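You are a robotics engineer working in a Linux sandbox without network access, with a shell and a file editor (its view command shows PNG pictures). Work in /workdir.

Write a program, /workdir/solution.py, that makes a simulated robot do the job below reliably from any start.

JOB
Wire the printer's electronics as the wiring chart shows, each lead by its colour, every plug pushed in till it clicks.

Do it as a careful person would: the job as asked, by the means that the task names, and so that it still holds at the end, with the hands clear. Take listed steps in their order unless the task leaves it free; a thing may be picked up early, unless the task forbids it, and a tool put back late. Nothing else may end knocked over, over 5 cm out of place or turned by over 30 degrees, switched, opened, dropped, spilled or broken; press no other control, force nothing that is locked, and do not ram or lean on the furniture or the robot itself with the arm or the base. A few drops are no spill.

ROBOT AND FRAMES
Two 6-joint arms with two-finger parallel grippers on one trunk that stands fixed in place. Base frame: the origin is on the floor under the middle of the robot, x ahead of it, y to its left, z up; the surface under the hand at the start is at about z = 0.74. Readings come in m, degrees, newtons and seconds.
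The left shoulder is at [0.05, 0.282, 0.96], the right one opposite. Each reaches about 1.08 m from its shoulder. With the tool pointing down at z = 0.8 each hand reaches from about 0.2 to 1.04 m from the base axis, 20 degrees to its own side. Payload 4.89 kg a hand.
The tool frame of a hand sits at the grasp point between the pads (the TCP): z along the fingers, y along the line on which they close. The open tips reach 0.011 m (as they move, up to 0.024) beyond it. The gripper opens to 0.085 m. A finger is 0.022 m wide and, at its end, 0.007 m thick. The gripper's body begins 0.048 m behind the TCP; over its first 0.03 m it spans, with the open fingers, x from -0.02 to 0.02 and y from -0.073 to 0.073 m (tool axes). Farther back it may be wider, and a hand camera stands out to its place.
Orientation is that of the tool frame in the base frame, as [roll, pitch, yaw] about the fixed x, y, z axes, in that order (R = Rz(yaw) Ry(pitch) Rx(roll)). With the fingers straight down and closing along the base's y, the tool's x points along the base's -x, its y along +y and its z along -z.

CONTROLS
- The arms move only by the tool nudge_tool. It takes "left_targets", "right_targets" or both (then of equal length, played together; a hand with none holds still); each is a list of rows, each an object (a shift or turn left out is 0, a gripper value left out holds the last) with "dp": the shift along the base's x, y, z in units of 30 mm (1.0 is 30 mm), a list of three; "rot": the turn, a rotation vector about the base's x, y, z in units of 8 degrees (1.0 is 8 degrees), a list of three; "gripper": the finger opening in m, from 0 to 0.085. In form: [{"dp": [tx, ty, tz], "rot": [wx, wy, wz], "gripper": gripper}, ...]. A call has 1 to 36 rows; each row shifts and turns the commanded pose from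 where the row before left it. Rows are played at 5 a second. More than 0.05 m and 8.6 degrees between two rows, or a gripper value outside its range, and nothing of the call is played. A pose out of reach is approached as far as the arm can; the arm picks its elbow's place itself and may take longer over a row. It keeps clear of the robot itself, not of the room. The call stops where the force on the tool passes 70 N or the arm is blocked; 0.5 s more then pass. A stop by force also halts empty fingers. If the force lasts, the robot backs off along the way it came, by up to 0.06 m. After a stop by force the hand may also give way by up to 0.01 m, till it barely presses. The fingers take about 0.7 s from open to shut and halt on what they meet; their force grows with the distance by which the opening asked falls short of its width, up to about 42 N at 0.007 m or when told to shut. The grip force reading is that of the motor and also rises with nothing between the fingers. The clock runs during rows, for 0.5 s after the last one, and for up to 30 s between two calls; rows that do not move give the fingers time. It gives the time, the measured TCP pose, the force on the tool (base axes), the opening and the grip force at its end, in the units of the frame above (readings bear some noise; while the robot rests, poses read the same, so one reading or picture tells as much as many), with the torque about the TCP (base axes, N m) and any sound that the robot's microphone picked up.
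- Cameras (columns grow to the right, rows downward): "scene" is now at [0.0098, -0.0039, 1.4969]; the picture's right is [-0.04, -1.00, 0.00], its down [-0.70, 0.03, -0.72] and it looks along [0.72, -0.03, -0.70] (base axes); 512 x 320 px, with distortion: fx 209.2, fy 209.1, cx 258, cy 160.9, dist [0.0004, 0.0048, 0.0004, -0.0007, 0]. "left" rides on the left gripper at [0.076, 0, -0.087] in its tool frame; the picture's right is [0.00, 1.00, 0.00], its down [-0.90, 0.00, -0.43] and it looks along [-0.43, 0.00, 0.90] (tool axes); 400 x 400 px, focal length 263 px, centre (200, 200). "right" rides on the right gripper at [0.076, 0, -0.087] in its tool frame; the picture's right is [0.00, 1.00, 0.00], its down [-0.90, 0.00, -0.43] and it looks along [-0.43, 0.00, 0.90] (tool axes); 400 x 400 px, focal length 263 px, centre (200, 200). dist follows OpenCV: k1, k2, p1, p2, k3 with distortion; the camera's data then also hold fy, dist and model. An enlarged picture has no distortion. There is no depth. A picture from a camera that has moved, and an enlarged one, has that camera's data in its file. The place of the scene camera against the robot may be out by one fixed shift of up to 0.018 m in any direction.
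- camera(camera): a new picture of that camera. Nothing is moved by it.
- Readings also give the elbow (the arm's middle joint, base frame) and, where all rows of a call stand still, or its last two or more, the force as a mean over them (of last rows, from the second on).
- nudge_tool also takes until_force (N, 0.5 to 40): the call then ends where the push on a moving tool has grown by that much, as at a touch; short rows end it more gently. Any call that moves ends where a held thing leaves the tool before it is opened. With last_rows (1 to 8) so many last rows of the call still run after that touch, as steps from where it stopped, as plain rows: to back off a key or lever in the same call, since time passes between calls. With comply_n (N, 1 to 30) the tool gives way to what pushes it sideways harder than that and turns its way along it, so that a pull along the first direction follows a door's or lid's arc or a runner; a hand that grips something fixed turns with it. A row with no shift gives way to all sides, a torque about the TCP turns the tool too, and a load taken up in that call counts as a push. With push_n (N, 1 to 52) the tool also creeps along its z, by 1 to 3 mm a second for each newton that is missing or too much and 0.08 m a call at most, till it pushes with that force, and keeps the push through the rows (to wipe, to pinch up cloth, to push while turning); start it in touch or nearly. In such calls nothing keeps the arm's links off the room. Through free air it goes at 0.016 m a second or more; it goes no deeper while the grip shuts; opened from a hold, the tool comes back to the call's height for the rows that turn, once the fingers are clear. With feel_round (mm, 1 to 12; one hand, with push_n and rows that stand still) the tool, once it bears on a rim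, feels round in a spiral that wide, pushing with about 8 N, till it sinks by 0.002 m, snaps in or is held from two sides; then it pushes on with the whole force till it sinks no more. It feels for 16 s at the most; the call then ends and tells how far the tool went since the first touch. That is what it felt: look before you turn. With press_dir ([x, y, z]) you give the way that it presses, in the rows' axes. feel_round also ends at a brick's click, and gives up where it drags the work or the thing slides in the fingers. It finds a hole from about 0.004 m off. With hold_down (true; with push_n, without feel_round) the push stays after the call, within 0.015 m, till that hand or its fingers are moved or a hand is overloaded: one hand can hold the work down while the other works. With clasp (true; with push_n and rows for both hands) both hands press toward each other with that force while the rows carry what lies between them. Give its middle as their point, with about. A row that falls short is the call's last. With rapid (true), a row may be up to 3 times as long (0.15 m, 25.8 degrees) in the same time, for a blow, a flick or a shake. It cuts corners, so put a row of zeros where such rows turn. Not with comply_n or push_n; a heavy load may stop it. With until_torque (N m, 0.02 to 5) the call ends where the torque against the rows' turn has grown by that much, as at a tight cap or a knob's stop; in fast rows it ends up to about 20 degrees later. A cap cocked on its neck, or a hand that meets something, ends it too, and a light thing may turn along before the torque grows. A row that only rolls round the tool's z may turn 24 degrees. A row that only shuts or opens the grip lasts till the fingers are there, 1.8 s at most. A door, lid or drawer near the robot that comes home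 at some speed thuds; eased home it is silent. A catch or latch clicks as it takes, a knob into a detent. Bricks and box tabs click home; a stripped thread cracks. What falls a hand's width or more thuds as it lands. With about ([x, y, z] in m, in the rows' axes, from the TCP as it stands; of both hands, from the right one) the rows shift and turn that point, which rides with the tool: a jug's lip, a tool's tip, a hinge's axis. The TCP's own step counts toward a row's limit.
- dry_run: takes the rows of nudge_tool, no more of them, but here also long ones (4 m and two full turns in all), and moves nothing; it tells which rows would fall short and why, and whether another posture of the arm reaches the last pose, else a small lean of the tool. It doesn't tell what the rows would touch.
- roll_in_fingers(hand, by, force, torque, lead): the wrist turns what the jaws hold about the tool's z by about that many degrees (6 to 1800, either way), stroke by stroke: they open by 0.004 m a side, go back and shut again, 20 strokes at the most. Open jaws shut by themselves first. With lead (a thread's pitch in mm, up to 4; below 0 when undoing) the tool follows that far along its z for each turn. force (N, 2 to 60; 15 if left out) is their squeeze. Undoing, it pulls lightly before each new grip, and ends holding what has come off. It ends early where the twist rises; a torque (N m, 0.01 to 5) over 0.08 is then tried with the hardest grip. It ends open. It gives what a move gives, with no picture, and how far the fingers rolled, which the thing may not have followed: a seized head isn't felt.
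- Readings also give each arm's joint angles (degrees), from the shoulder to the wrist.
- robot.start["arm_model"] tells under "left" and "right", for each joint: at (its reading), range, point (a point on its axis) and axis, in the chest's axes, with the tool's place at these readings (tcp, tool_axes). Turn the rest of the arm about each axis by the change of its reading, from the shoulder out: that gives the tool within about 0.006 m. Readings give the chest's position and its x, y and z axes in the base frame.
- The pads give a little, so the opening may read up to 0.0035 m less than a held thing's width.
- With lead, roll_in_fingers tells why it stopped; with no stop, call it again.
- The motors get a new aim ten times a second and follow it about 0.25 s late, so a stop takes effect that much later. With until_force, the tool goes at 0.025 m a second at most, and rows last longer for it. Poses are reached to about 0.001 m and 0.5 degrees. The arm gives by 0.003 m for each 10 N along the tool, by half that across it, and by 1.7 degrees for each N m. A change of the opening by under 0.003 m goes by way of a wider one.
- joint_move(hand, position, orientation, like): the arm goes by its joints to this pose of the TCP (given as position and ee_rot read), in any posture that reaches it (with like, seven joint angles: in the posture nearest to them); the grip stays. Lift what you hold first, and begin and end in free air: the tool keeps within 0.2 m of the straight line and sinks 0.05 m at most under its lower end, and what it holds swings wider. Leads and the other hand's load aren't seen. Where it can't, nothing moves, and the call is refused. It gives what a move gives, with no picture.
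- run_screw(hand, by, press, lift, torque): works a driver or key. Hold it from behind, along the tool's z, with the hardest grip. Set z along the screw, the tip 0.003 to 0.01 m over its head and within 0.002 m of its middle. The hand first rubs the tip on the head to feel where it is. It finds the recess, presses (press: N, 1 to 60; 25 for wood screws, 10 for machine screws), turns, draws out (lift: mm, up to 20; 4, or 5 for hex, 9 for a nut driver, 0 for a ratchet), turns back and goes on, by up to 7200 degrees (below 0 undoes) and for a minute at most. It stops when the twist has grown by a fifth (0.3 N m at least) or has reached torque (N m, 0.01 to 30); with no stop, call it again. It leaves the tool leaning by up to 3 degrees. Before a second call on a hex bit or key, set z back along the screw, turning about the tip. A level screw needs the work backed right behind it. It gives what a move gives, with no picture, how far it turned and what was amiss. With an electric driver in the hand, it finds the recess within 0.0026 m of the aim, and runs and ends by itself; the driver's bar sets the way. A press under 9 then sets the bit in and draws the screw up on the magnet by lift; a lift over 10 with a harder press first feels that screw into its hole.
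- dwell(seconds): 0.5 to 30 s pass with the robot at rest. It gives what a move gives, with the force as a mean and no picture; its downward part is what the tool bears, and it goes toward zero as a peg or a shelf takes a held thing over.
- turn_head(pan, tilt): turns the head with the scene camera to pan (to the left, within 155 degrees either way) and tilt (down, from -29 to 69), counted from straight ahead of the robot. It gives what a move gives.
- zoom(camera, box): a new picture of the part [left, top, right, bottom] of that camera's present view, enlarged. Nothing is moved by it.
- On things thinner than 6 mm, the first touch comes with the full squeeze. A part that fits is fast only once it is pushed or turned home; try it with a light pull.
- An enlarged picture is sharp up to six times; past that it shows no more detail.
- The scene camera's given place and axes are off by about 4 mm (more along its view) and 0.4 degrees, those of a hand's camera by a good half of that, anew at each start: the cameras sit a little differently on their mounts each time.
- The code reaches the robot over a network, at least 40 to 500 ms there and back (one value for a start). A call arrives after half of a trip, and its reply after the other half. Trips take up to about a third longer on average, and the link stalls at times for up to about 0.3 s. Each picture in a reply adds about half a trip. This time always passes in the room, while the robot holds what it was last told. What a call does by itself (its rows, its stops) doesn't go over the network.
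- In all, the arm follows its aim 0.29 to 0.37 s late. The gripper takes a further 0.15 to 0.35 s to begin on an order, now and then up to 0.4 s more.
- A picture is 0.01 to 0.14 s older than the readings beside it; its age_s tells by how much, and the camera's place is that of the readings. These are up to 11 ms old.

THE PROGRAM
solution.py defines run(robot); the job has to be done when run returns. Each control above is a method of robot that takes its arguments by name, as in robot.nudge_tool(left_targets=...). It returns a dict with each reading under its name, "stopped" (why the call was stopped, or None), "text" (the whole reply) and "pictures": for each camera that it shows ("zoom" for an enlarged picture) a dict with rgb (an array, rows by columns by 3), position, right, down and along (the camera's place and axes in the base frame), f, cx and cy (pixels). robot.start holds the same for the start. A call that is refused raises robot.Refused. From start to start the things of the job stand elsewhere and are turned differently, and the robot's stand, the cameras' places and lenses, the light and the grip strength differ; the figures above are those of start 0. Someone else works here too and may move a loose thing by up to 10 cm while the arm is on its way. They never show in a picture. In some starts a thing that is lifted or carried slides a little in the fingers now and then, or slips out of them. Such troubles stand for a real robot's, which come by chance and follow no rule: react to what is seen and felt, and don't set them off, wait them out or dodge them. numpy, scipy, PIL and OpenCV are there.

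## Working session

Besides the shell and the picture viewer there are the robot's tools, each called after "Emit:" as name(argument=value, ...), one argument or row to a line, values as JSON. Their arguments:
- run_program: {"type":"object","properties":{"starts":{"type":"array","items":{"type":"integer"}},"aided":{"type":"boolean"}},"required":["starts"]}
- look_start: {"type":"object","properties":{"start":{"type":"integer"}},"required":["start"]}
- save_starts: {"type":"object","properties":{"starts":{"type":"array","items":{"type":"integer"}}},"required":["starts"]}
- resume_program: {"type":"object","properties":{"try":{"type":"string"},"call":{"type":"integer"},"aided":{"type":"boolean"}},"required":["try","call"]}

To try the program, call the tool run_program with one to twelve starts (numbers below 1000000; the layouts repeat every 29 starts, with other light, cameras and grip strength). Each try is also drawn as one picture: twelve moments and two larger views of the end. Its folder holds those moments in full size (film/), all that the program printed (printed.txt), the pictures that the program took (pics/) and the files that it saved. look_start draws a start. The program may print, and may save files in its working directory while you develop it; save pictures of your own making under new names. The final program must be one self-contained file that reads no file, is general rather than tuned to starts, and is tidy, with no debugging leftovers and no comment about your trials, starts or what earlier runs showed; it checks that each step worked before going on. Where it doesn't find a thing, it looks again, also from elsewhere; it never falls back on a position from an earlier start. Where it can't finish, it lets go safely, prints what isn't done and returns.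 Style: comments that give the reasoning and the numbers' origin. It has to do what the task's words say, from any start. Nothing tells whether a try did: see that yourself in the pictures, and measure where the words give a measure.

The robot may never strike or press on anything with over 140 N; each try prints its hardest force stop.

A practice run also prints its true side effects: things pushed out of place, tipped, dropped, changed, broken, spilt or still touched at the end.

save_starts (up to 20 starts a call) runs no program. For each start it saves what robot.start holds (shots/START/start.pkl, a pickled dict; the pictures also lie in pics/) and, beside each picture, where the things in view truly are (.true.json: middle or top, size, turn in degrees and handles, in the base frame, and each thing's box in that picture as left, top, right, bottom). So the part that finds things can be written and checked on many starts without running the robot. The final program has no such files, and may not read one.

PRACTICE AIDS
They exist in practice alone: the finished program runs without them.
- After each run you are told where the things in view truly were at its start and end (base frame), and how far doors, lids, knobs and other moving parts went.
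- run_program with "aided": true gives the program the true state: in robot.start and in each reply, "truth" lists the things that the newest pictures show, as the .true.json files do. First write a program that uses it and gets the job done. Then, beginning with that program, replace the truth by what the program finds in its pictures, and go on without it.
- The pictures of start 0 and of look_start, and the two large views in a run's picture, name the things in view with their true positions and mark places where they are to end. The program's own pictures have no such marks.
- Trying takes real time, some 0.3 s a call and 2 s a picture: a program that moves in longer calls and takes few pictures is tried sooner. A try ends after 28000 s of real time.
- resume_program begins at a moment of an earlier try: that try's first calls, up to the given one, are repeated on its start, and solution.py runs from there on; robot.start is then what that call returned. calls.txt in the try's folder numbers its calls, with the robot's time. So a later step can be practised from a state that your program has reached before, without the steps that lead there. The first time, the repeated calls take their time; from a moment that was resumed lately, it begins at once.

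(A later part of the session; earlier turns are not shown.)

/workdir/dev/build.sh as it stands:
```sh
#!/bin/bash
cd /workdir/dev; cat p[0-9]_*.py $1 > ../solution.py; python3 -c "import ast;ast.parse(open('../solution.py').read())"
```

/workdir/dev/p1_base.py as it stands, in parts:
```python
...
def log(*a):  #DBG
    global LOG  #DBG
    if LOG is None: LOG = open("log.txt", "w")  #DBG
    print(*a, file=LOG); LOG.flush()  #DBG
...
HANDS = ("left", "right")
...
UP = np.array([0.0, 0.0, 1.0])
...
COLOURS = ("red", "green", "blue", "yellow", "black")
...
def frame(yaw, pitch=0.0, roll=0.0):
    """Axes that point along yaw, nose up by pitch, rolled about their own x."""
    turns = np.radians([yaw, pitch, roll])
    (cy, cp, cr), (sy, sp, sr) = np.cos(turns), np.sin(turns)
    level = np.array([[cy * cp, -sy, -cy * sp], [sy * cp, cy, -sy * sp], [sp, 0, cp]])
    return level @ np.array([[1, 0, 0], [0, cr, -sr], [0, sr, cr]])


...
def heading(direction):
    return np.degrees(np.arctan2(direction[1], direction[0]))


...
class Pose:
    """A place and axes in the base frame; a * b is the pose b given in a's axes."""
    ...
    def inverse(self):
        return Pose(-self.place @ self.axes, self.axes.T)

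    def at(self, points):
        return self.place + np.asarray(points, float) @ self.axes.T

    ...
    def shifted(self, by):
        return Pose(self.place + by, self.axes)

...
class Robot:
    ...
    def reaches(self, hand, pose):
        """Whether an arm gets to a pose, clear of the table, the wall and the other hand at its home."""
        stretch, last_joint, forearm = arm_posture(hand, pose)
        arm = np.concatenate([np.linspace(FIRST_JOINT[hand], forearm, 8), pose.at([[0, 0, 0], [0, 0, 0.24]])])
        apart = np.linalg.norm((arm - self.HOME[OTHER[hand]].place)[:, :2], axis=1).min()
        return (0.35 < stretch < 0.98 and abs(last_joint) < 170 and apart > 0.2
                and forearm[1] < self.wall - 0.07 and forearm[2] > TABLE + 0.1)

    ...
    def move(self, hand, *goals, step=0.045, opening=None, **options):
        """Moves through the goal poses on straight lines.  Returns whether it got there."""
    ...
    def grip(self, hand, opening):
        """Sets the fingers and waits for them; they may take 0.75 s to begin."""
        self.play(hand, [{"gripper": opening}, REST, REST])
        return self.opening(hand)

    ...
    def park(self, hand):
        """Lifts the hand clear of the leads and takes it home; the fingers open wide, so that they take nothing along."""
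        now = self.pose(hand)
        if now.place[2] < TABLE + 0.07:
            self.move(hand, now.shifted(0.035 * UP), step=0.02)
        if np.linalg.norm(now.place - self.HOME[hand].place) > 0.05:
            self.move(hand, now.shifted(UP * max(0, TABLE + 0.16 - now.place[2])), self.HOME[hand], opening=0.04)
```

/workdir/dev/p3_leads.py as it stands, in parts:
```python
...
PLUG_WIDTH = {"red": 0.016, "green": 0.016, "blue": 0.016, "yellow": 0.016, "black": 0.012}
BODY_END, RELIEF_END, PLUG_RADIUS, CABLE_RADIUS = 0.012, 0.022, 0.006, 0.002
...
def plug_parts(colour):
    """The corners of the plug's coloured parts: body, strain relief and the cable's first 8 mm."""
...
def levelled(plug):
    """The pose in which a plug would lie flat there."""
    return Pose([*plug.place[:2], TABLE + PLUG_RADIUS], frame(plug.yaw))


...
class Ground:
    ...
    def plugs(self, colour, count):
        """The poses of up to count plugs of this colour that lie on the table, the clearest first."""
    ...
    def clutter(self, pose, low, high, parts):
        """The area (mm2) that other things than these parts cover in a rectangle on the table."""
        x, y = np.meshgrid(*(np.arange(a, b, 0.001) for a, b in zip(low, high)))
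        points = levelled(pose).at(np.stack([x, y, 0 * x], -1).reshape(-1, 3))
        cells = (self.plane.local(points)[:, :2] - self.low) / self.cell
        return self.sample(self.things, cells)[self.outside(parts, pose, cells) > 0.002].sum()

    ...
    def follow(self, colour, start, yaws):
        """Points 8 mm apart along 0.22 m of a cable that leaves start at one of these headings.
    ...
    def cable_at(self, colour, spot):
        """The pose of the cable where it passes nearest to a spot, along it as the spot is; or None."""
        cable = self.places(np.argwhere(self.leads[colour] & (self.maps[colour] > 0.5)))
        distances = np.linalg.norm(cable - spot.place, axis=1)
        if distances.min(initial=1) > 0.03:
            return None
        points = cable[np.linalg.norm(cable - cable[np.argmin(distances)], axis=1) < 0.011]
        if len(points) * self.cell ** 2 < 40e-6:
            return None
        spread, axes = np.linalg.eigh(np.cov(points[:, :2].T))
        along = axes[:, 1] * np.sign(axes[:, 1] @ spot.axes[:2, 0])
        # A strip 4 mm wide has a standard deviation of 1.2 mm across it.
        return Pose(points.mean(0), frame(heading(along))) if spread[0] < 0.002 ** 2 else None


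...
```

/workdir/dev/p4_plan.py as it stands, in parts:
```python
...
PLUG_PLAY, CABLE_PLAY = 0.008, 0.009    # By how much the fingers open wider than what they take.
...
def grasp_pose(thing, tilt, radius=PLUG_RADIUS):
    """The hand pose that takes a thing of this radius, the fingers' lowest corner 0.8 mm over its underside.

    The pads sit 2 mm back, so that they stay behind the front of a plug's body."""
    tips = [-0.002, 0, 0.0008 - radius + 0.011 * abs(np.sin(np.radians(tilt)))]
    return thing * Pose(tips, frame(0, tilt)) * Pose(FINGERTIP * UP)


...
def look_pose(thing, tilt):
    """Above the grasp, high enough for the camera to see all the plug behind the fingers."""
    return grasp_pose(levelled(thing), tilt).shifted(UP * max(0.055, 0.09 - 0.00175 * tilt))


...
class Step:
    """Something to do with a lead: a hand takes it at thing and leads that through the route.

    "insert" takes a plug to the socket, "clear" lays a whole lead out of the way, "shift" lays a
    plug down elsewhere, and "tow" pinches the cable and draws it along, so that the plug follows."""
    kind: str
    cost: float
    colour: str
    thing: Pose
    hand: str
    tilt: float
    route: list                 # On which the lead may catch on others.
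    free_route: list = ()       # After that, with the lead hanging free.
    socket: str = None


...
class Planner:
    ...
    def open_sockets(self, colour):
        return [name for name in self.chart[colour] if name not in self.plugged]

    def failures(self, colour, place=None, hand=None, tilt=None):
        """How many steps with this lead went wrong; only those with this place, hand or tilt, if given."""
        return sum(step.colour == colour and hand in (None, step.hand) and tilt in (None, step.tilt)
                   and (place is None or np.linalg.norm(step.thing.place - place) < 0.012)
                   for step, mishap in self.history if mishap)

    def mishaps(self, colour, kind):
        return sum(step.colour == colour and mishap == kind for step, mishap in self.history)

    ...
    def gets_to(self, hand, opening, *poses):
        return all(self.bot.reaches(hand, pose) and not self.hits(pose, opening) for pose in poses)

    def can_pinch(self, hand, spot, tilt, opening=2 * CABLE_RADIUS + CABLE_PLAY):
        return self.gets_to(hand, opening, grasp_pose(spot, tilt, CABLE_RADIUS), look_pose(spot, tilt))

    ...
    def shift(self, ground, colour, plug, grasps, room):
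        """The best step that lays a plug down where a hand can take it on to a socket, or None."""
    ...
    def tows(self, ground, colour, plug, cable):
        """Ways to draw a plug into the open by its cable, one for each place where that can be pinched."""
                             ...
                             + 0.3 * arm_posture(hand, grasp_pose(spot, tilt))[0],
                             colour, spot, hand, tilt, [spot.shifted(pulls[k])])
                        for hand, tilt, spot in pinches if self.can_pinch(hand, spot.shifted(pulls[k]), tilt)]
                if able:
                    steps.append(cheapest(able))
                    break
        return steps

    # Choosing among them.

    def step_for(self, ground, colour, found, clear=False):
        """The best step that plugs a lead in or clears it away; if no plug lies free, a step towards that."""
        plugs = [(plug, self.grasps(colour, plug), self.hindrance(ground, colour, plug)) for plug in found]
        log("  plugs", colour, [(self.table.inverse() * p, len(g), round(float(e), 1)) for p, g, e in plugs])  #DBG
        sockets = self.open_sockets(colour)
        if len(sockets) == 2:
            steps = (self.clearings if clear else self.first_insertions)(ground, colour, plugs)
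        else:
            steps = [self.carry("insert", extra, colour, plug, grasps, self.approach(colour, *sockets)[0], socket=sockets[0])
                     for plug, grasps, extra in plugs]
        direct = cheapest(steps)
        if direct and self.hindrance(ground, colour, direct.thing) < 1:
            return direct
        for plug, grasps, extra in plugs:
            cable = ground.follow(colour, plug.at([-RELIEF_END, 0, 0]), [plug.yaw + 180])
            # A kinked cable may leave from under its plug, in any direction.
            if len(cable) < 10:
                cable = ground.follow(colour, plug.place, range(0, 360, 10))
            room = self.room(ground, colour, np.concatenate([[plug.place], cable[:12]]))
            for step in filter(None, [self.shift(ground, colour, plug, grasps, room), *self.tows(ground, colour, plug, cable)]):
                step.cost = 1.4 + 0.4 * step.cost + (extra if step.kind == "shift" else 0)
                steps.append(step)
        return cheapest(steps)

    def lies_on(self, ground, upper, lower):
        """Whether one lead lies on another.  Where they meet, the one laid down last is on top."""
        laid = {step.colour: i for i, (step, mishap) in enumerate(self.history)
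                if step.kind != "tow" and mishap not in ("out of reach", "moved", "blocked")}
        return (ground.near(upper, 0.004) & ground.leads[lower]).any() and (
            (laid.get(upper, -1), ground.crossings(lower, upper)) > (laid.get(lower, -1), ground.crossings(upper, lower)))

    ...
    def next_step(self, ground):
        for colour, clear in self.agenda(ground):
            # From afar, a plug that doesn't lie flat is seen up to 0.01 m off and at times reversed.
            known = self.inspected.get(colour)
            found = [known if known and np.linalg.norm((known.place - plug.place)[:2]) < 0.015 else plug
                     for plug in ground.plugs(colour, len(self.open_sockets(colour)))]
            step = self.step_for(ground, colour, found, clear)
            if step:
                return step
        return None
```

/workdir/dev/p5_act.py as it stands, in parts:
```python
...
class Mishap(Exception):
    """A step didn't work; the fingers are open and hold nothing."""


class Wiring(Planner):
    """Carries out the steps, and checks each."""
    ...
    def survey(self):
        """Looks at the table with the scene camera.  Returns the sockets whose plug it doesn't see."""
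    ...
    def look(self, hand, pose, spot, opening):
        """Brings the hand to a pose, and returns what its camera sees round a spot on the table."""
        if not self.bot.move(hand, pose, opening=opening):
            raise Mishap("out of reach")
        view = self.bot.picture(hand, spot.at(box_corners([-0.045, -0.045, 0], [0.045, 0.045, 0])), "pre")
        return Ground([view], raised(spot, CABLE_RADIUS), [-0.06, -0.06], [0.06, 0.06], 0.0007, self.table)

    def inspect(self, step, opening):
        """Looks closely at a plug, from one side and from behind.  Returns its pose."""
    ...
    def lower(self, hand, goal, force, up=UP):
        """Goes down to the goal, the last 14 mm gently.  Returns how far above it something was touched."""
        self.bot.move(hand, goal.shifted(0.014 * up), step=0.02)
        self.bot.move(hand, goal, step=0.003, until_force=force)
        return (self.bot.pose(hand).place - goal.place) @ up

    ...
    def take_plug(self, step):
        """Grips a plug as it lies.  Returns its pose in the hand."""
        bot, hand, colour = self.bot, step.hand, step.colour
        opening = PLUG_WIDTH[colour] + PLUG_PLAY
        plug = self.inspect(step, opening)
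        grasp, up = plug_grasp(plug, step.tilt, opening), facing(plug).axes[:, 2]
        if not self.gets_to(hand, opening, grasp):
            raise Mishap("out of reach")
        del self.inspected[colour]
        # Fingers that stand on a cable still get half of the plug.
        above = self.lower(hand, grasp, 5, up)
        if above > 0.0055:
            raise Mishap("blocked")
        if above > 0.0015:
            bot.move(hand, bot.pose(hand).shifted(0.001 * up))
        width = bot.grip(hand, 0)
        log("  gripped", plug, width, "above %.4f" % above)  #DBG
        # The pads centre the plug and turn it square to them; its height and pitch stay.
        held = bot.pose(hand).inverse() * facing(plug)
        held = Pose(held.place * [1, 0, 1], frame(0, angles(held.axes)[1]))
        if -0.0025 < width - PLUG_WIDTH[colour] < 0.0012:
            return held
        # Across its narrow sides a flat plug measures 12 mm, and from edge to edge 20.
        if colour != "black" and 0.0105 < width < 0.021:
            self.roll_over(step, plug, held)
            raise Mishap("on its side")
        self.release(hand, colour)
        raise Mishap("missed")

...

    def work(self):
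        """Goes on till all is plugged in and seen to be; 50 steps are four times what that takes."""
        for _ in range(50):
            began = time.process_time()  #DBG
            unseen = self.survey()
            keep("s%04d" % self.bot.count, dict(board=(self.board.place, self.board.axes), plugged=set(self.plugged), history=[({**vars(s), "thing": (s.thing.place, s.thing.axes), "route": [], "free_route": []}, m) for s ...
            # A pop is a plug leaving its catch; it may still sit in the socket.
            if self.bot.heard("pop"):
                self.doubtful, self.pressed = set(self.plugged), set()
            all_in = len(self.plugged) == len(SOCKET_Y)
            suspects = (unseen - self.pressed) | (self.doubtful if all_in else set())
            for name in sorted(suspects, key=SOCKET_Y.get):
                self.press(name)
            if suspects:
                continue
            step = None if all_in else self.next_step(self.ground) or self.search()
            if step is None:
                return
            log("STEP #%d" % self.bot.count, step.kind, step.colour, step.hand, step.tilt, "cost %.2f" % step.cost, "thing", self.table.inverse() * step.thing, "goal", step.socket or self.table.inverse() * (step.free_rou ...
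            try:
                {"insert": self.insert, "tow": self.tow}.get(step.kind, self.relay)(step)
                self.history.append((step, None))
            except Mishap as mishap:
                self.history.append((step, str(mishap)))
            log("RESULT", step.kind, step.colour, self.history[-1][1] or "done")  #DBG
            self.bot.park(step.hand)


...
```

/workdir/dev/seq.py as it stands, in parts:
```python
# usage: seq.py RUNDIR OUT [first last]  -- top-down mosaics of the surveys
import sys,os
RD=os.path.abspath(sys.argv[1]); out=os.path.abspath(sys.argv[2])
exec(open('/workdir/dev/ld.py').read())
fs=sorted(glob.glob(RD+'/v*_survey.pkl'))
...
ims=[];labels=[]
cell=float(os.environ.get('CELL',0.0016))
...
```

View /tmp/a.png

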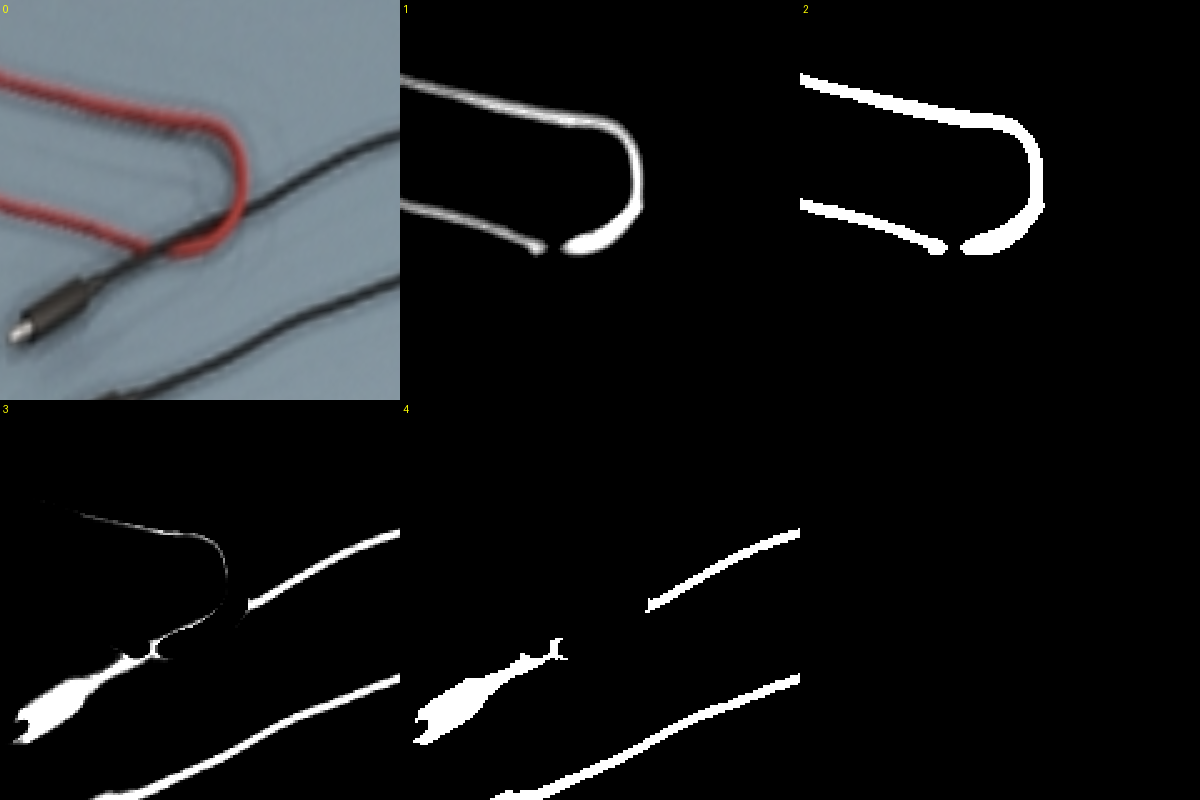

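```bash
cd /workdir/dev; cat sab.py; cat t_plan.py; grep -A4 -B5 '^STEP #282 ' ../runs/018_start32/log.txt | cut -c1-330
```

```text
_insert = Wiring.insert
_rng = np.random.default_rng(5)
def _sab(self, step):
    _insert(self, step)
    colour = step.colour
    if len(self.open_sockets(colour)) != 1: return
    self.bot.park(step.hand)
    rng = np.random.default_rng(int(abs(step.thing.place[0]) * 1e6))
    self.survey()
    found = self.ground.plugs(colour, 1)
    s = found and self.insertion(colour, found[0], self.open_sockets(colour)[0])
    if not s: return
    try:
        held = self.take_plug(s)
    except Mishap as m:
        log("SAB failed", m); self.bot.park(s.hand); return
    for _ in range(200):
        yaw, pitch, roll = rng.uniform(-70, 70), rng.uniform(-60, 15), rng.choice([-1, 1]) * rng.uniform(20, 70)
        goal = s.thing * Pose([-rng.uniform(0.01, 0.05), 0, 0], frame(yaw, pitch, roll)) * held.inverse()
        goal = goal.shifted(UP * max(over_table(goal, 0.025, 0.008), 0.015))
        if self.bot.reaches(s.hand, goal) and not self.hits(goal, 0.025): break
    else:
        goal = self.bot.pose(s.hand)
    log("SAB", colour, round(yaw), round(pitch), round(roll))
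    self.bot.move(s.hand, self.bot.pose(s.hand).shifted(0.025 * UP), goal.shifted(0.015 * UP), goal, step=0.01)
    self.release(s.hand, colour)
    self.bot.move(s.hand, goal.shifted(0.04 * goal.axes[:, 2]), step=0.015)
    self.bot.park(s.hand)
Wiring.insert = _sab
import sys
A=sys.argv[1:]
exec(open('/workdir/dev/ld.py').read())
log=print
RD='/workdir/runs/'+A[0]; n=int(A[1])
s=pickle.load(open(RD+'/s%04d.pkl'%n,'rb')); board=Pose(*s['board'])
bot=Robot.__new__(Robot); bot.wall=board.place[1]+0.72
P=Planner(bot,board,CHART); P.plugged=s['plugged']; P.history=[(Step(**{**d,"thing":Pose(*d["thing"])}),m) for d,m in s["history"]] if not os.environ.get("NOH") else []
views=[loadv(RD+'/v%04d_survey.pkl'%k) for k in (n-1,n)]
g=Ground(views, P.table.shifted(CABLE_RADIUS * UP), [-0.47, -0.6], [0.03, 0.62], 0.001, P.table)
exec(os.environ.get('SET',''))
for i in range(int(A[2]) if len(A)>2 else 1):
    t0=time.time(); st=P.next_step(g)
    if not st: print(None); break
    print(st.kind,st.colour,st.hand,st.tilt,round(st.cost,2),P.table.inverse()*st.thing,st.socket or P.table.inverse()*(st.free_route or st.route)[-1],round(time.time()-t0,1))
    P.history.append((st,'x'))
   #280 t=737.0 left 14 [0.4599 0.3669 1.2005 | -0.2 -0.4 -0.1] F [-0.2  1.3 -0.1] open 0.0403  
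   #281 picture scene survey [249, 134, 438, 252] 
   #282 picture scene survey [130, 122, 297, 227] 
  agenda [(0.0, 'red', 'in')] []
  plugs red [([-0.1569 -0.0339 0.0058 | -20.0 0.0 0.0], 8, 2.5), ([-0.1583 -0.0437 0.0058 | -20.3 0.0 0.0], 8, 2.5)]
STEP #282 insert red left 20 cost 2.87 thing [-0.1569 -0.0339 0.0058 | -20.0 0.0 0.0] goal X over [-0.3224 0.1874 0.4298 | -45.0 0.0 0.0] cpu 3.2
   #283 t=745.1 left 13 [0.6845 0.0727 0.8324 | -20.0 20.1 0.0] F [0.3 0.5 0.1] open 0.0242  
   #284 picture left pre [0, 75, 160, 235] 
   #285 t=748.8 left 3 [0.6577 -0.0007 0.8224 | -19.9 20.1 0.0] F [ 0.4 -0.1 -0.2] open 0.0242  
   #286 picture left pre [119, 82, 284, 247] 
```

```bash
cd /workdir/dev; mkdir -p old3; cp p[0-9]_*.py old3/; python3 - <<'EOF'
import re
def sub(f,a,b):
    s=open(f).read(); assert s.count(a)==1,(f,a,s.count(a)); open(f,'w').write(s.replace(a,b))
sub('p3_leads.py','''        spread, axes = np.linalg.eigh(np.cov(points[:, :2].T))
        along = axes[:, 1] * np.sign(axes[:, 1] @ spot.axes[:2, 0])
        # A strip 4 mm wide has a standard deviation of 1.2 mm across it.
        return Pose(points.mean(0), frame(heading(along))) if spread[0] < 0.002 ** 2 else None
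''','''        along = np.linalg.eigh(np.cov(points[:, :2].T))[1][:, 1]
        return Pose(points.mean(0), frame(heading(along * np.sign(along @ spot.axes[:2, 0]))))
''')
sub('p4_plan.py','''    "insert" takes a plug to the socket, "clear" lays a whole lead out of the way, "shift" lays a
    plug down elsewhere, and "tow" pinches the cable and draws it along, so that the plug follows."""
''','''    "insert" takes a plug to the socket, "clear" lays a whole lead out of the way, "shift" lays a
    plug down elsewhere, "tow" pinches the cable and draws it along, so that the plug follows, and
    "nudge" only pushes a plug, with the shut fingers following the route."""
''')
sub('p4_plan.py','''    # Choosing among them.
''','''    def nudges(self, ground, colour, plug, grasps):
        """Ways to push a plug back by its tip, out from beside another; then both can be taken."""
        steps = []
        # The shut fingers are 28 mm wide at a plug's top: 9 mm off its middle they pass the neighbour.
        for aside in (-0.009, 0.009):
            route = [levelled(plug) * Pose([x, part * aside, 0.003]) for x, part in ((0.04, 1), (-0.012, 1.5))]
            area = ground.clutter(plug, [-0.02, aside - 0.012], [0.05, aside + 0.012], plug_parts(colour))
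            steps += [Step("nudge", 2 + area / 50 + tilt / 50 + 1.5 * self.failures(colour, plug.place, hand, tilt),
                           colour, plug, hand, tilt, route)
                      for hand, tilt in grasps if self.gets_to(hand, 0, *(grasp_pose(pose, tilt) for pose in route))]
        return steps

    # Choosing among them.
''')
sub('p4_plan.py','''            for step in filter(None, [self.shift(ground, colour, plug, grasps, room), *self.tows(ground, colour, plug, cable)]):
                step.cost = 1.4 + 0.4 * step.cost + (extra if step.kind == "shift" else 0)
                steps.append(step)
''','''            for step in filter(None, [self.shift(ground, colour, plug, grasps, room),
                                      *self.tows(ground, colour, plug, cable), *self.nudges(ground, colour, plug, grasps)]):
                # What has been tried before without freeing the lead gives way to the other kinds.
                step.cost = (1.4 + 0.4 * step.cost + (extra if step.kind == "shift" else 0)
                             + 0.4 * self.tries(colour, step.kind))
                steps.append(step)
''')
sub('p4_plan.py','''    def mishaps(self, colour, kind):
''','''    def tries(self, colour, kind):
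        return sum((step.colour, step.kind) == (colour, kind) for step, _ in self.history)

    def mishaps(self, colour, kind):
''')
sub('p4_plan.py','''                if step.kind != "tow" and mishap''','''                if step.kind not in ("tow", "nudge") and mishap''')
sub('p4_plan.py','''            # From afar, a plug that doesn't lie flat is seen up to 0.01 m off and at times reversed.
            known = self.inspected.get(colour)
            found = [known if known and np.linalg.norm((known.place - plug.place)[:2]) < 0.015 else plug
                     for plug in ground.plugs(colour, len(self.open_sockets(colour)))]
''','''            found = ground.plugs(colour, len(self.open_sockets(colour)))
            # From afar, a plug that doesn't lie flat is seen up to 0.01 m off and at times reversed.
            if found and colour in self.inspected:
                distances = [np.linalg.norm((self.inspected[colour].place - plug.place)[:2]) for plug in found]
                if min(distances) < 0.015:
                    found[np.argmin(distances)] = self.inspected[colour]
''')
sub('p5_act.py','''        del self.inspected[colour]
        # Fingers that stand on a cable still get half of the plug.
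        above = self.lower(hand, grasp, 5, up)
        if above > 0.0055:
            raise Mishap("blocked")
''','''        # Fingers that stand on a cable still get half of the plug.
        above = self.lower(hand, grasp, 5, up)
        if above > 0.0055:
            raise Mishap("blocked")
        del self.inspected[colour]
''')
sub('p5_act.py','''    def work(self):
''','''    def nudge(self, step):
        bot, hand = self.bot, step.hand
        correction = levelled(self.inspect(step, PLUG_WIDTH[step.colour] + PLUG_PLAY)) * levelled(step.thing).inverse()
        begin, end = (grasp_pose(correction * pose, step.tilt) for pose in step.route)
        if not self.gets_to(hand, 0, begin, end):
            raise Mishap("out of reach")
        bot.move(hand, begin.shifted(0.05 * UP))
        bot.grip(hand, 0)
        if self.lower(hand, begin, 2) > 0.003:
            raise Mishap("blocked")
        del self.inspected[step.colour]
        if not bot.move(hand, end, step=0.005, until_force=4):
            raise Mishap("blocked")

    def work(self):
''')
sub('p5_act.py','''{"insert": self.insert, "tow": self.tow}.get''','''{"insert": self.insert, "tow": self.tow, "nudge": self.nudge}.get''')
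sub('p5_act.py','''"""A step didn't work; the fingers are open and hold nothing."""''','''"""A step didn't work; the fingers hold nothing."""''')
EOF
for n in 152 179; do NOH=1 python3 t_plan.py 018_start32 $n 6 | grep -v '^  '; echo; done
```

```text
tow red left 0 1.81 [-0.1220 -0.0053 0.0020 | -44.9 0.0 0.0] [-0.1769 -0.1006 0.0020 | -44.9 0.0 0.0] 2.7
tow red left 0 2.23 [-0.1333 0.0060 0.0020 | -47.4 0.0 0.0] [-0.2110 -0.0718 0.0020 | -47.4 0.0 0.0] 2.8
nudge red left 0 2.23 [-0.0866 -0.0423 0.0058 | -39.9 0.0 0.0] [-0.1045 -0.0450 0.0088 | -39.9 0.0 0.0] 2.6
nudge red right 0 2.63 [-0.0866 -0.0423 0.0058 | -39.9 0.0 0.0] [-0.1045 -0.0450 0.0088 | -39.9 0.0 0.0] 2.9
insert blue right 20 0.62 [-0.2904 -0.2814 0.0058 | -71.9 0.0 0.0] Z 1.3
insert blue left 20 1.25 [-0.2904 -0.2814 0.0058 | -71.9 0.0 0.0] Z MOTOR 1.4

tow red left 0 1.84 [-0.2492 0.0001 0.0020 | -32.5 0.0 0.0] [-0.2209 0.1064 0.0020 | -32.5 0.0 0.0] 3.3
nudge red left 0 2.22 [-0.1583 -0.0437 0.0058 | -20.3 0.0 0.0] [-0.1743 -0.0522 0.0088 | -20.3 0.0 0.0] 3.3
tow red left 0 2.24 [-0.2281 -0.0113 0.0020 | -20.0 0.0 0.0] [-0.1732 0.0841 0.0020 | -20.0 0.0 0.0] 3.5
nudge red right 0 2.62 [-0.1583 -0.0437 0.0058 | -20.3 0.0 0.0] [-0.1743 -0.0522 0.0088 | -20.3 0.0 0.0] 3.4
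insert blue right 20 0.62 [-0.2903 -0.2814 0.0058 | -71.7 0.0 0.0] Z 1.2
insert blue left 20 1.59 [-0.2903 -0.2814 0.0058 | -71.7 0.0 0.0] Z 1.4
```

```bash
cd /workdir/dev; cat > sab2.py <<'EOF'
_insert = Wiring.insert
_done = set()
def _sab(self, step):
    colour, bot = step.colour, self.bot
    if len(self.open_sockets(colour)) != 2 or colour in _done:
        return _insert(self, step)
    _done.add(colour)
    rng = np.random.default_rng(int(abs(step.thing.place[0]) * 1e6))
    g, plug = self.ground, step.thing
    cable = g.follow(colour, plug.at([-RELIEF_END, 0, 0]), [plug.yaw + 180])
    if len(cable) < 25: return _insert(self, step)
    i = 22
    room = self.room(g, colour)
    opts = []
    for _ in range(1500):
        line = self.table * Pose([rng.uniform(-0.38, -0.14), rng.uniform(-0.35, 0.35), CABLE_RADIUS], frame(rng.uniform(0, 360)))
        opts.append((room(line.at([[x, 0, 0] for x in (-0.03, 0, 0.05, 0.1, 0.15, 0.2)])).max(), line))
    opts.sort(key=lambda o: o[0])
    for cost, line in opts[:200]:
        for hand in HANDS:
            for turn in (0, 180):
                spot = Pose(cable[i], frame(heading(cable[i - 1] - cable[i + 1]) + turn))
                if not self.can_pinch(hand, spot, 0): continue
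                for side in (90, -90):
                    R = frame(line.yaw + side)
                    way = [grasp_pose(Pose(p, a), 0, CABLE_RADIUS) for p, a in ((spot.place + 0.25 * UP, spot.axes), (line.at([0, 0, 0.25]), R), (line.at([0.0, 0, 0.2]), R), (line.at([0.1, 0, 0.12]), R), (line.at([0.2, 0, 0.01]), R))]
                    if all(bot.reaches(hand, w) for w in way):
                        spot = self.look(hand, look_pose(spot, 0), spot, 0.013).cable_at(colour, spot)
                        if spot is None: raise Mishap("sab")
                        self.lower(hand, grasp_pose(spot, 0, CABLE_RADIUS).shifted(-0.002 * UP), 2)
                        w = bot.grip(hand, 0)
                        log("SAB doubled", colour, w, round(float(cost), 2))
                        bot.move(hand, *way, step=0.02)
                        bot.grip(hand, 0.013)
                        step.kind = "tow2"
                        return
    _insert(self, step)
Wiring.insert = _sab
EOF
./build.sh sab2.py
```

```text
(no output)
```

Emit:
run_program(
  starts=[61,34,40],
  aided=true,
)

```text
start 61: the program ran to its end; ended at 844 s after 348 calls; force stops 0; side effects: none; picture: runs/019_start61/film.png
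truly, at the start (base frame, m): red lead middle [0.737, -0.103, 0.744]; red plug middle [0.762, 0.002, 0.746], turned -27.0 degrees; red plug middle [0.803, -0.002, 0.746], turned -26.0 degrees; green lead middle [0.56, 0.088, 0.743]; green plug middle [0.608, -0.016, 0.746], turned -145.0 degrees; green plug middle [0.641, 0.006, 0.746], turned -145.0 degrees; blue lead middle [0.794, 0.269, 0.743]; blue plug middle [0.754, 0.165, 0.746], turned 162.0 degrees; blue plug middle [0.792, 0.153, 0.746], turned 162.0 degrees; yellow lead middle [0.587, 0.354, 0.743]; yellow plug middle [0.601, 0.239, 0.746], turned -163.0 degrees; yellow plug middle [0.639, 0.251, 0.746], turned -163.0 degrees; black lead middle [0.697, -0.218, 0.743]; black plug middle [0.623, -0.125, 0.746], turned 27.0 degrees; black plug middle [0.666, -0.111, 0.747], turned 31.0 degrees
truly, at the end (base frame, m): red lead middle [0.708, 0.113, 0.762]; red plug middle [0.812, 0.2, 0.784], turned -90.0 degrees; red plug middle [0.812, 0.03, 0.784], turned -90.0 degrees; green lead middle [0.726, 0.199, 0.763]; green plug middle [0.812, 0.33, 0.784], turned 90.0 degrees; green plug middle [0.812, 0.07, 0.784], turned 90.0 degrees; blue lead middle [0.708, -0.089, 0.772]; blue plug middle [0.812, -0.14, 0.784], turned 90.0 degrees; blue plug middle [0.812, -0.05, 0.784], turned 90.0 degrees; yellow lead middle [0.713, -0.118, 0.767]; yellow plug middle [0.813, -0.225, 0.785], turned -90.0 degrees; yellow plug middle [0.813, -0.01, 0.783], turned -90.0 degrees; black lead middle [0.724, 0.192, 0.765]; black plug middle [0.813, 0.11, 0.784], turned 90.0 degrees; black plug middle [0.813, 0.265, 0.783], turned 90.0 degrees
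All ten plugs have clicked in.

start 34: the program ran to its end; ended at 826 s after 313 calls; force stops 0; side effects: none; picture: runs/019_start34/film.png
truly, at the start (base frame, m): red lead middle [0.773, -0.139, 0.743]; red plug middle [0.815, -0.032, 0.746], turned -31.0 degrees; red plug middle [0.849, -0.052, 0.746], turned -31.0 degrees; green lead middle [0.737, 0.158, 0.743]; green plug middle [0.727, 0.044, 0.746], turned -175.0 degrees; green plug middle [0.767, 0.047, 0.746], turned -175.0 degrees; blue lead middle [0.794, 0.288, 0.743]; blue plug middle [0.827, 0.178, 0.746], turned -153.0 degrees; blue plug middle [0.863, 0.196, 0.746], turned -154.0 degrees; yellow lead middle [0.665, 0.419, 0.743]; yellow plug middle [0.673, 0.303, 0.746], turned -166.0 degrees; yellow plug middle [0.712, 0.313, 0.746], turned -166.0 degrees; black lead middle [0.547, -0.158, 0.743]; black plug middle [0.583, -0.048, 0.746], turned -28.0 degrees; black plug middle [0.619, -0.067, 0.746], turned -28.0 degrees
truly, at the end (base frame, m): red lead middle [0.812, 0.203, 0.764]; red plug middle [0.862, 0.08, 0.784], turned -90.0 degrees; red plug middle [0.862, 0.25, 0.784], turned -90.0 degrees; green lead middle [0.775, 0.25, 0.76]; green plug middle [0.862, 0.12, 0.784], turned -90.0 degrees; green plug middle [0.862, 0.38, 0.784], turned -90.0 degrees; blue lead middle [0.769, -0.061, 0.761]; blue plug middle [0.862, -0.09, 0.784], turned 90.0 degrees; blue plug middle [0.862, 0.0, 0.784], turned 90.0 degrees; yellow lead middle [0.783, -0.073, 0.777]; yellow plug middle [0.863, 0.04, 0.784], turned 90.0 degrees; yellow plug middle [0.863, -0.175, 0.784], turned -90.0 degrees; black lead middle [0.778, 0.253, 0.768]; black plug middle [0.863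, 0.315, 0.784], turned 90.0 degrees; black plug middle [0.863, 0.16, 0.784], turned 90.0 degrees
All ten plugs have clicked in.

start 40: the program ran to its end; ended at 801 s after 321 calls; force stops 0; side effects: none; picture: runs/019_start40/film.png
truly, at the start (base frame, m): red lead middle [0.731, -0.141, 0.743]; red plug middle [0.67, -0.047, 0.746], turned 30.0 degrees; red plug middle [0.704, -0.028, 0.746], turned 30.0 degrees; green lead middle [0.55, 0.161, 0.743]; green plug middle [0.574, 0.049, 0.746], turned -158.0 degrees; green plug middle [0.611, 0.064, 0.746], turned -158.0 degrees; blue lead middle [0.748, 0.184, 0.743]; blue plug middle [0.704, 0.087, 0.746], turned 150.0 degrees; blue plug middle [0.738, 0.067, 0.746], turned 150.0 degrees; yellow lead middle [0.646, 0.393, 0.743]; yellow plug middle [0.599, 0.287, 0.746], turned 166.0 degrees; yellow plug middle [0.638, 0.277, 0.746], turned 166.0 degrees; black lead middle [0.493, -0.191, 0.743]; black plug middle [0.469, -0.078, 0.746], turned 2.0 degrees; black plug middle [0.509, -0.077, 0.746], turned 2.0 degrees
truly, at the end (base frame, m): red lead middle [0.659, 0.12, 0.761]; red plug middle [0.762, 0.2, 0.784], turned -90.0 degrees; red plug middle [0.762, 0.03, 0.784], turned -90.0 degrees; green lead middle [0.69, 0.198, 0.764]; green plug middle [0.762, 0.07, 0.784], turned 90.0 degrees; green plug middle [0.762, 0.33, 0.784], turned 90.0 degrees; blue lead middle [0.703, -0.13, 0.758]; blue plug middle [0.762, -0.05, 0.784], turned -90.0 degrees; blue plug middle [0.762, -0.14, 0.784], turned -90.0 degrees; yellow lead middle [0.691, -0.129, 0.765]; yellow plug middle [0.763, -0.01, 0.784], turned 90.0 degrees; yellow plug middle [0.763, -0.225, 0.784],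 turned 90.0 degrees; black lead middle [0.657, 0.186, 0.765]; black plug middle [0.763, 0.11, 0.784], turned 90.0 degrees; black plug middle [0.763, 0.265, 0.784], turned 90.0 degrees
All ten plugs have clicked in.
```

```bash
cd /workdir/dev; ./show.sh ../runs/019_start*; CELL=0.003 COLS=4 python3 seq.py ../runs/019_start61 /tmp/a.png 0 400
```

```text
== ../runs/019_start34
#26 clear red l20 
#44 insert blue l20 Z | SAB doubled blue 0.0037 0.0
#56 insert blue l20 Z <thud#65>
#74 insert blue l20 Z MOTOR
#92 clear green l20 
#110 insert yellow l20 EXT | SAB doubled yellow 0.0031 0.0
#122 insert yellow l20 EXT
#140 insert yellow l30 EXTRUDER
#157 insert green l20 Y | SAB doubled green 0.0001 0.0
#169 insert green l20 Y (p-5 r-2)
#188 insert green l20 Y MOTOR
#205 insert red l20 X MOTOR | SAB doubled red 0.0034 0.0
#217 insert red l20 X
#235 tow red l0 
#246 insert red l20 X MOTOR
#263 insert black l20 RELAY | SAB doubled black 0.0035 0.0
#275 insert black l20 HEAT
#294 insert black l20 RELAY
 steps 18 t 824.8
== ../runs/019_start40
#26 clear red r20 
#44 insert blue r10 Z | SAB doubled blue 0.0002 0.0
#54 insert blue r10 Z
#73 insert blue l20 Z MOTOR
#96 insert yellow l20 EXTRUDER | SAB doubled yellow 0.0032 0.0
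#108 insert green l20 Y MOTOR | SAB doubled green 0.0036 0.0
#120 insert green l20 Y MOTOR
#138 insert green l20 Y
#160 insert red l20 X MOTOR | SAB doubled red 0.0037 0.0
#172 insert red l20 X MOTOR (p-5 r-1)
#190 insert red l20 X
#208 insert yellow l20 EXT
#229 insert yellow r20 EXTRUDER
#248 insert black l20 RELAY | SAB doubled black 0.0019 0.0
 PRESS EXTRUDER True []
 PRESS Z MOTOR True []
 PRESS Y True []
#284 insert black l20 RELAY
#302 insert black l20 HEAT e-4.8/0.23
 steps 16 t 799.9
== ../runs/019_start61
#26 clear blue l20 
#44 clear yellow l20 
#62 insert black l10 HEAT | SAB doubled black 0.0033 0.0
#72 insert green l20 Y | SAB doubled green 0.0035 0.0
#84 insert green l20 Y (p4 r-1)
#102 insert green l20 Y MOTOR
#123 insert red l20 X | SAB doubled red 0.0032 0.0
 <out of reach#134> <other arm#134> <short#134> <out of reach#135> <other arm#135> <short#135> <out of reach#136> <other arm#136> <short#136> <out of reach#137> <other arm#137> <short#137> <out of reach#138> <other arm#138> <short#138> PRESS Y True []
#141 clear red r20 
#159 insert black r20 HEAT err(-1.1 -0.2 -1.3 p-2)
#178 insert black l20 RELAY err(1. -0.6 -1.3 p-2) held(1. -0.1 -1.8 t91) e1.6/0.9
#195 insert red l20 X held(-0.8 -0.4 -3.3 t105) e-3.6/0.0 held(-0.6 -0.2 -3.6 t105) e-3.6/0.0 -> slid
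#216 insert red l20 X
#235 insert red l20 X MOTOR
#252 insert blue r20 Z | SAB doubled blue 0.0031 0.0
#262 insert blue l20 Z unseen -> moved
#269 insert blue l20 Z
#292 insert blue l20 Z MOTOR (p10 r-1)
#309 insert yellow r20 EXTRUDER
#330 insert yellow r20 EXT held(-0.5 0.2 -1.3 t96)
 steps 19 t 843.5
```

View /tmp/a.png

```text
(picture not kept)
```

```bash
cd /workdir/dev; cat > sab2.py <<'EOF'
_work = Wiring.work
def _sab(self):
    bot = self.bot
    for colour in COLOURS:
        self.survey()
        found = self.ground.plugs(colour, 2)
        if len(found) < 2 or np.linalg.norm(found[0].place - found[1].place) > 0.05: continue
        mid = Pose((found[0].place + found[1].place) / 2, found[0].axes)
        for hand, tilt in [(h, t) for t in (0, 10, 20) for h in HANDS]:
            g = grasp_pose(mid, tilt).shifted(0.001 * UP)
            if self.gets_to(hand, 0.07, g, g.shifted(0.08 * UP)):
                bot.move(hand, g.shifted(0.08 * UP), opening=0.072)
                self.lower(hand, g, 4)
                w = bot.grip(hand, 2 * PLUG_WIDTH[colour] - 0.002)
                bot.move(hand, g.shifted(0.03 * UP), g.shifted(0.001 * UP), step=0.015)
                bot.grip(hand, 2 * PLUG_WIDTH[colour] + 0.008)
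                log("SAB squeezed", colour, w)
                bot.park(hand)
                break
    _work(self)
Wiring.work = _sab
EOF
./build.sh sab2.py
```

```text
(no output)
```

Emit:
run_program(
  starts=[41,42,44],
  aided=true,
)

```text
start 41: the program ran to its end; ended at 817 s after 359 calls; force stops 0; side effects: none; picture: runs/020_start41/film.png
truly, at the start (base frame, m): red lead middle [0.76, -0.066, 0.743]; red plug middle [0.775, 0.048, 0.746], turned -18.0 degrees; red plug middle [0.813, 0.036, 0.746], turned -18.0 degrees; green lead middle [0.656, 0.217, 0.743]; green plug middle [0.67, 0.104, 0.746], turned -163.0 degrees; green plug middle [0.708, 0.115, 0.746], turned -163.0 degrees; blue lead middle [0.853, 0.221, 0.743]; blue plug middle [0.82, 0.118, 0.746], turned 159.0 degrees; blue plug middle [0.858, 0.103, 0.746], turned 159.0 degrees; yellow lead middle [0.769, 0.485, 0.743]; yellow plug middle [0.758, 0.37, 0.746], turned -176.0 degrees; yellow plug middle [0.798, 0.373, 0.746], turned -176.0 degrees; black lead middle [0.659, -0.28, 0.743]; black plug middle [0.704, -0.174, 0.746], turned -34.0 degrees; black plug middle [0.738, -0.196, 0.746], turned -34.0 degrees
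truly, at the end (base frame, m): red lead middle [0.759, 0.159, 0.76]; red plug middle [0.862, 0.25, 0.784], turned -90.0 degrees; red plug middle [0.862, 0.08, 0.784], turned -90.0 degrees; green lead middle [0.778, 0.242, 0.767]; green plug middle [0.862, 0.38, 0.784], turned -90.0 degrees; green plug middle [0.862, 0.12, 0.784], turned -90.0 degrees; blue lead middle [0.759, -0.026, 0.764]; blue plug middle [0.862, 0.0, 0.784], turned 90.0 degrees; blue plug middle [0.862, -0.09, 0.784], turned -90.0 degrees; yellow lead middle [0.771, -0.068, 0.77]; yellow plug middle [0.864, 0.04, 0.784], turned -90.0 degrees; yellow plug middle [0.863, -0.175, 0.784], turned -90.0 degrees; black lead middle [0.758, 0.237, 0.759]; black plug middle [0.863, 0.315, 0.784], turned -90.0 degrees; black plug middle [0.863, 0.16, 0.784], turned -90.0 degrees
All ten plugs have clicked in.

start 42: the program ran to its end; ended at 982 s after 385 calls; force stops 0; side effects: none; picture: runs/020_start42/film.png
truly, at the start (base frame, m): red lead middle [0.777, -0.133, 0.743]; red plug middle [0.774, -0.018, 0.746], turned -8.0 degrees; red plug middle [0.813, -0.024, 0.746], turned -8.0 degrees; green lead middle [0.617, 0.014, 0.743]; green plug middle [0.584, -0.096, 0.746], turned 173.0 degrees; green plug middle [0.624, -0.101, 0.746], turned 173.0 degrees; blue lead middle [0.789, 0.252, 0.743]; blue plug middle [0.745, 0.147, 0.746], turned 167.0 degrees; blue plug middle [0.784, 0.137, 0.746], turned 167.0 degrees; yellow lead middle [0.576, 0.251, 0.743]; yellow plug middle [0.616, 0.142, 0.746], turned -150.0 degrees; yellow plug middle [0.651, 0.162, 0.746], turned -150.0 degrees; black lead middle [0.649, -0.308, 0.743]; black plug middle [0.614, -0.199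, 0.746], turned 8.0 degrees; black plug middle [0.654, -0.193, 0.746], turned 8.0 degrees
truly, at the end (base frame, m): red lead middle [0.731, 0.075, 0.762]; red plug middle [0.812, -0.02, 0.784], turned -90.0 degrees; red plug middle [0.812, 0.15, 0.784], turned -90.0 degrees; green lead middle [0.738, 0.151, 0.761]; green plug middle [0.812, 0.279, 0.784], turned -90.0 degrees; green plug middle [0.812, 0.02, 0.784], turned -90.0 degrees; blue lead middle [0.729, -0.121, 0.775]; blue plug middle [0.812, -0.1, 0.784], turned -90.0 degrees; blue plug middle [0.812, -0.19, 0.784], turned -90.0 degrees; yellow lead middle [0.737, -0.17, 0.759]; yellow plug middle [0.813, -0.06, 0.784], turned -90.0 degrees; yellow plug middle [0.813, -0.275, 0.783], turned -90.0 degrees; black lead middle [0.707, 0.135, 0.763]; black plug middle [0.813, 0.215, 0.784], turned -89.0 degrees; black plug middle [0.813, 0.06, 0.784], turned -90.0 degrees
All ten plugs have clicked in.

start 44: the program ran to its end; ended at 1012 s after 414 calls; force stops 0; side effects: el green lead a on the floor; el green lead b on the floor; picture: runs/020_start44/film.png
truly, at the start (base frame, m): red lead middle [0.647, -0.263, 0.743]; red plug middle [0.674, -0.151, 0.746], turned -24.0 degrees; red plug middle [0.71, -0.168, 0.746], turned -24.0 degrees; green lead middle [0.601, 0.058, 0.743]; green plug middle [0.591, -0.041, 0.746], turned 175.0 degrees; green plug middle [0.631, -0.045, 0.746], turned 175.0 degrees; blue lead middle [0.731, 0.19, 0.743]; blue plug middle [0.721, 0.076, 0.746], turned -175.0 degrees; blue plug middle [0.761, 0.08, 0.746], turned -175.0 degrees; yellow lead middle [0.604, 0.261, 0.743]; yellow plug middle [0.563, 0.152, 0.746], turned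 170.0 degrees; yellow plug middle [0.603, 0.145, 0.746], turned 170.0 degrees; black lead middle [0.531, -0.276, 0.743]; black plug middle [0.587, -0.175, 0.746], turned -39.0 degrees; black plug middle [0.618, -0.2, 0.746], turned -39.0 degrees
truly, at the end (base frame, m): red lead middle [0.658, 0.016, 0.762]; red plug middle [0.762, 0.1, 0.784], turned -90.0 degrees; red plug middle [0.762, -0.07, 0.784], turned -90.0 degrees; green lead middle [0.23, -0.049, 0.048]; blue lead middle [0.654, -0.193, 0.771]; blue plug middle [0.762, -0.15, 0.784], turned 90.0 degrees; blue plug middle [0.762, -0.24, 0.784], turned -90.0 degrees; yellow lead middle [0.684, -0.221, 0.76]; yellow plug middle [0.763, -0.11, 0.784], turned -90.0 degrees; yellow plug middle [0.763, -0.325, 0.784], turned -90.0 degrees; black lead middle [0.657, 0.088, 0.762]
Not done: green lead to Y, green lead to Y MOTOR.
```

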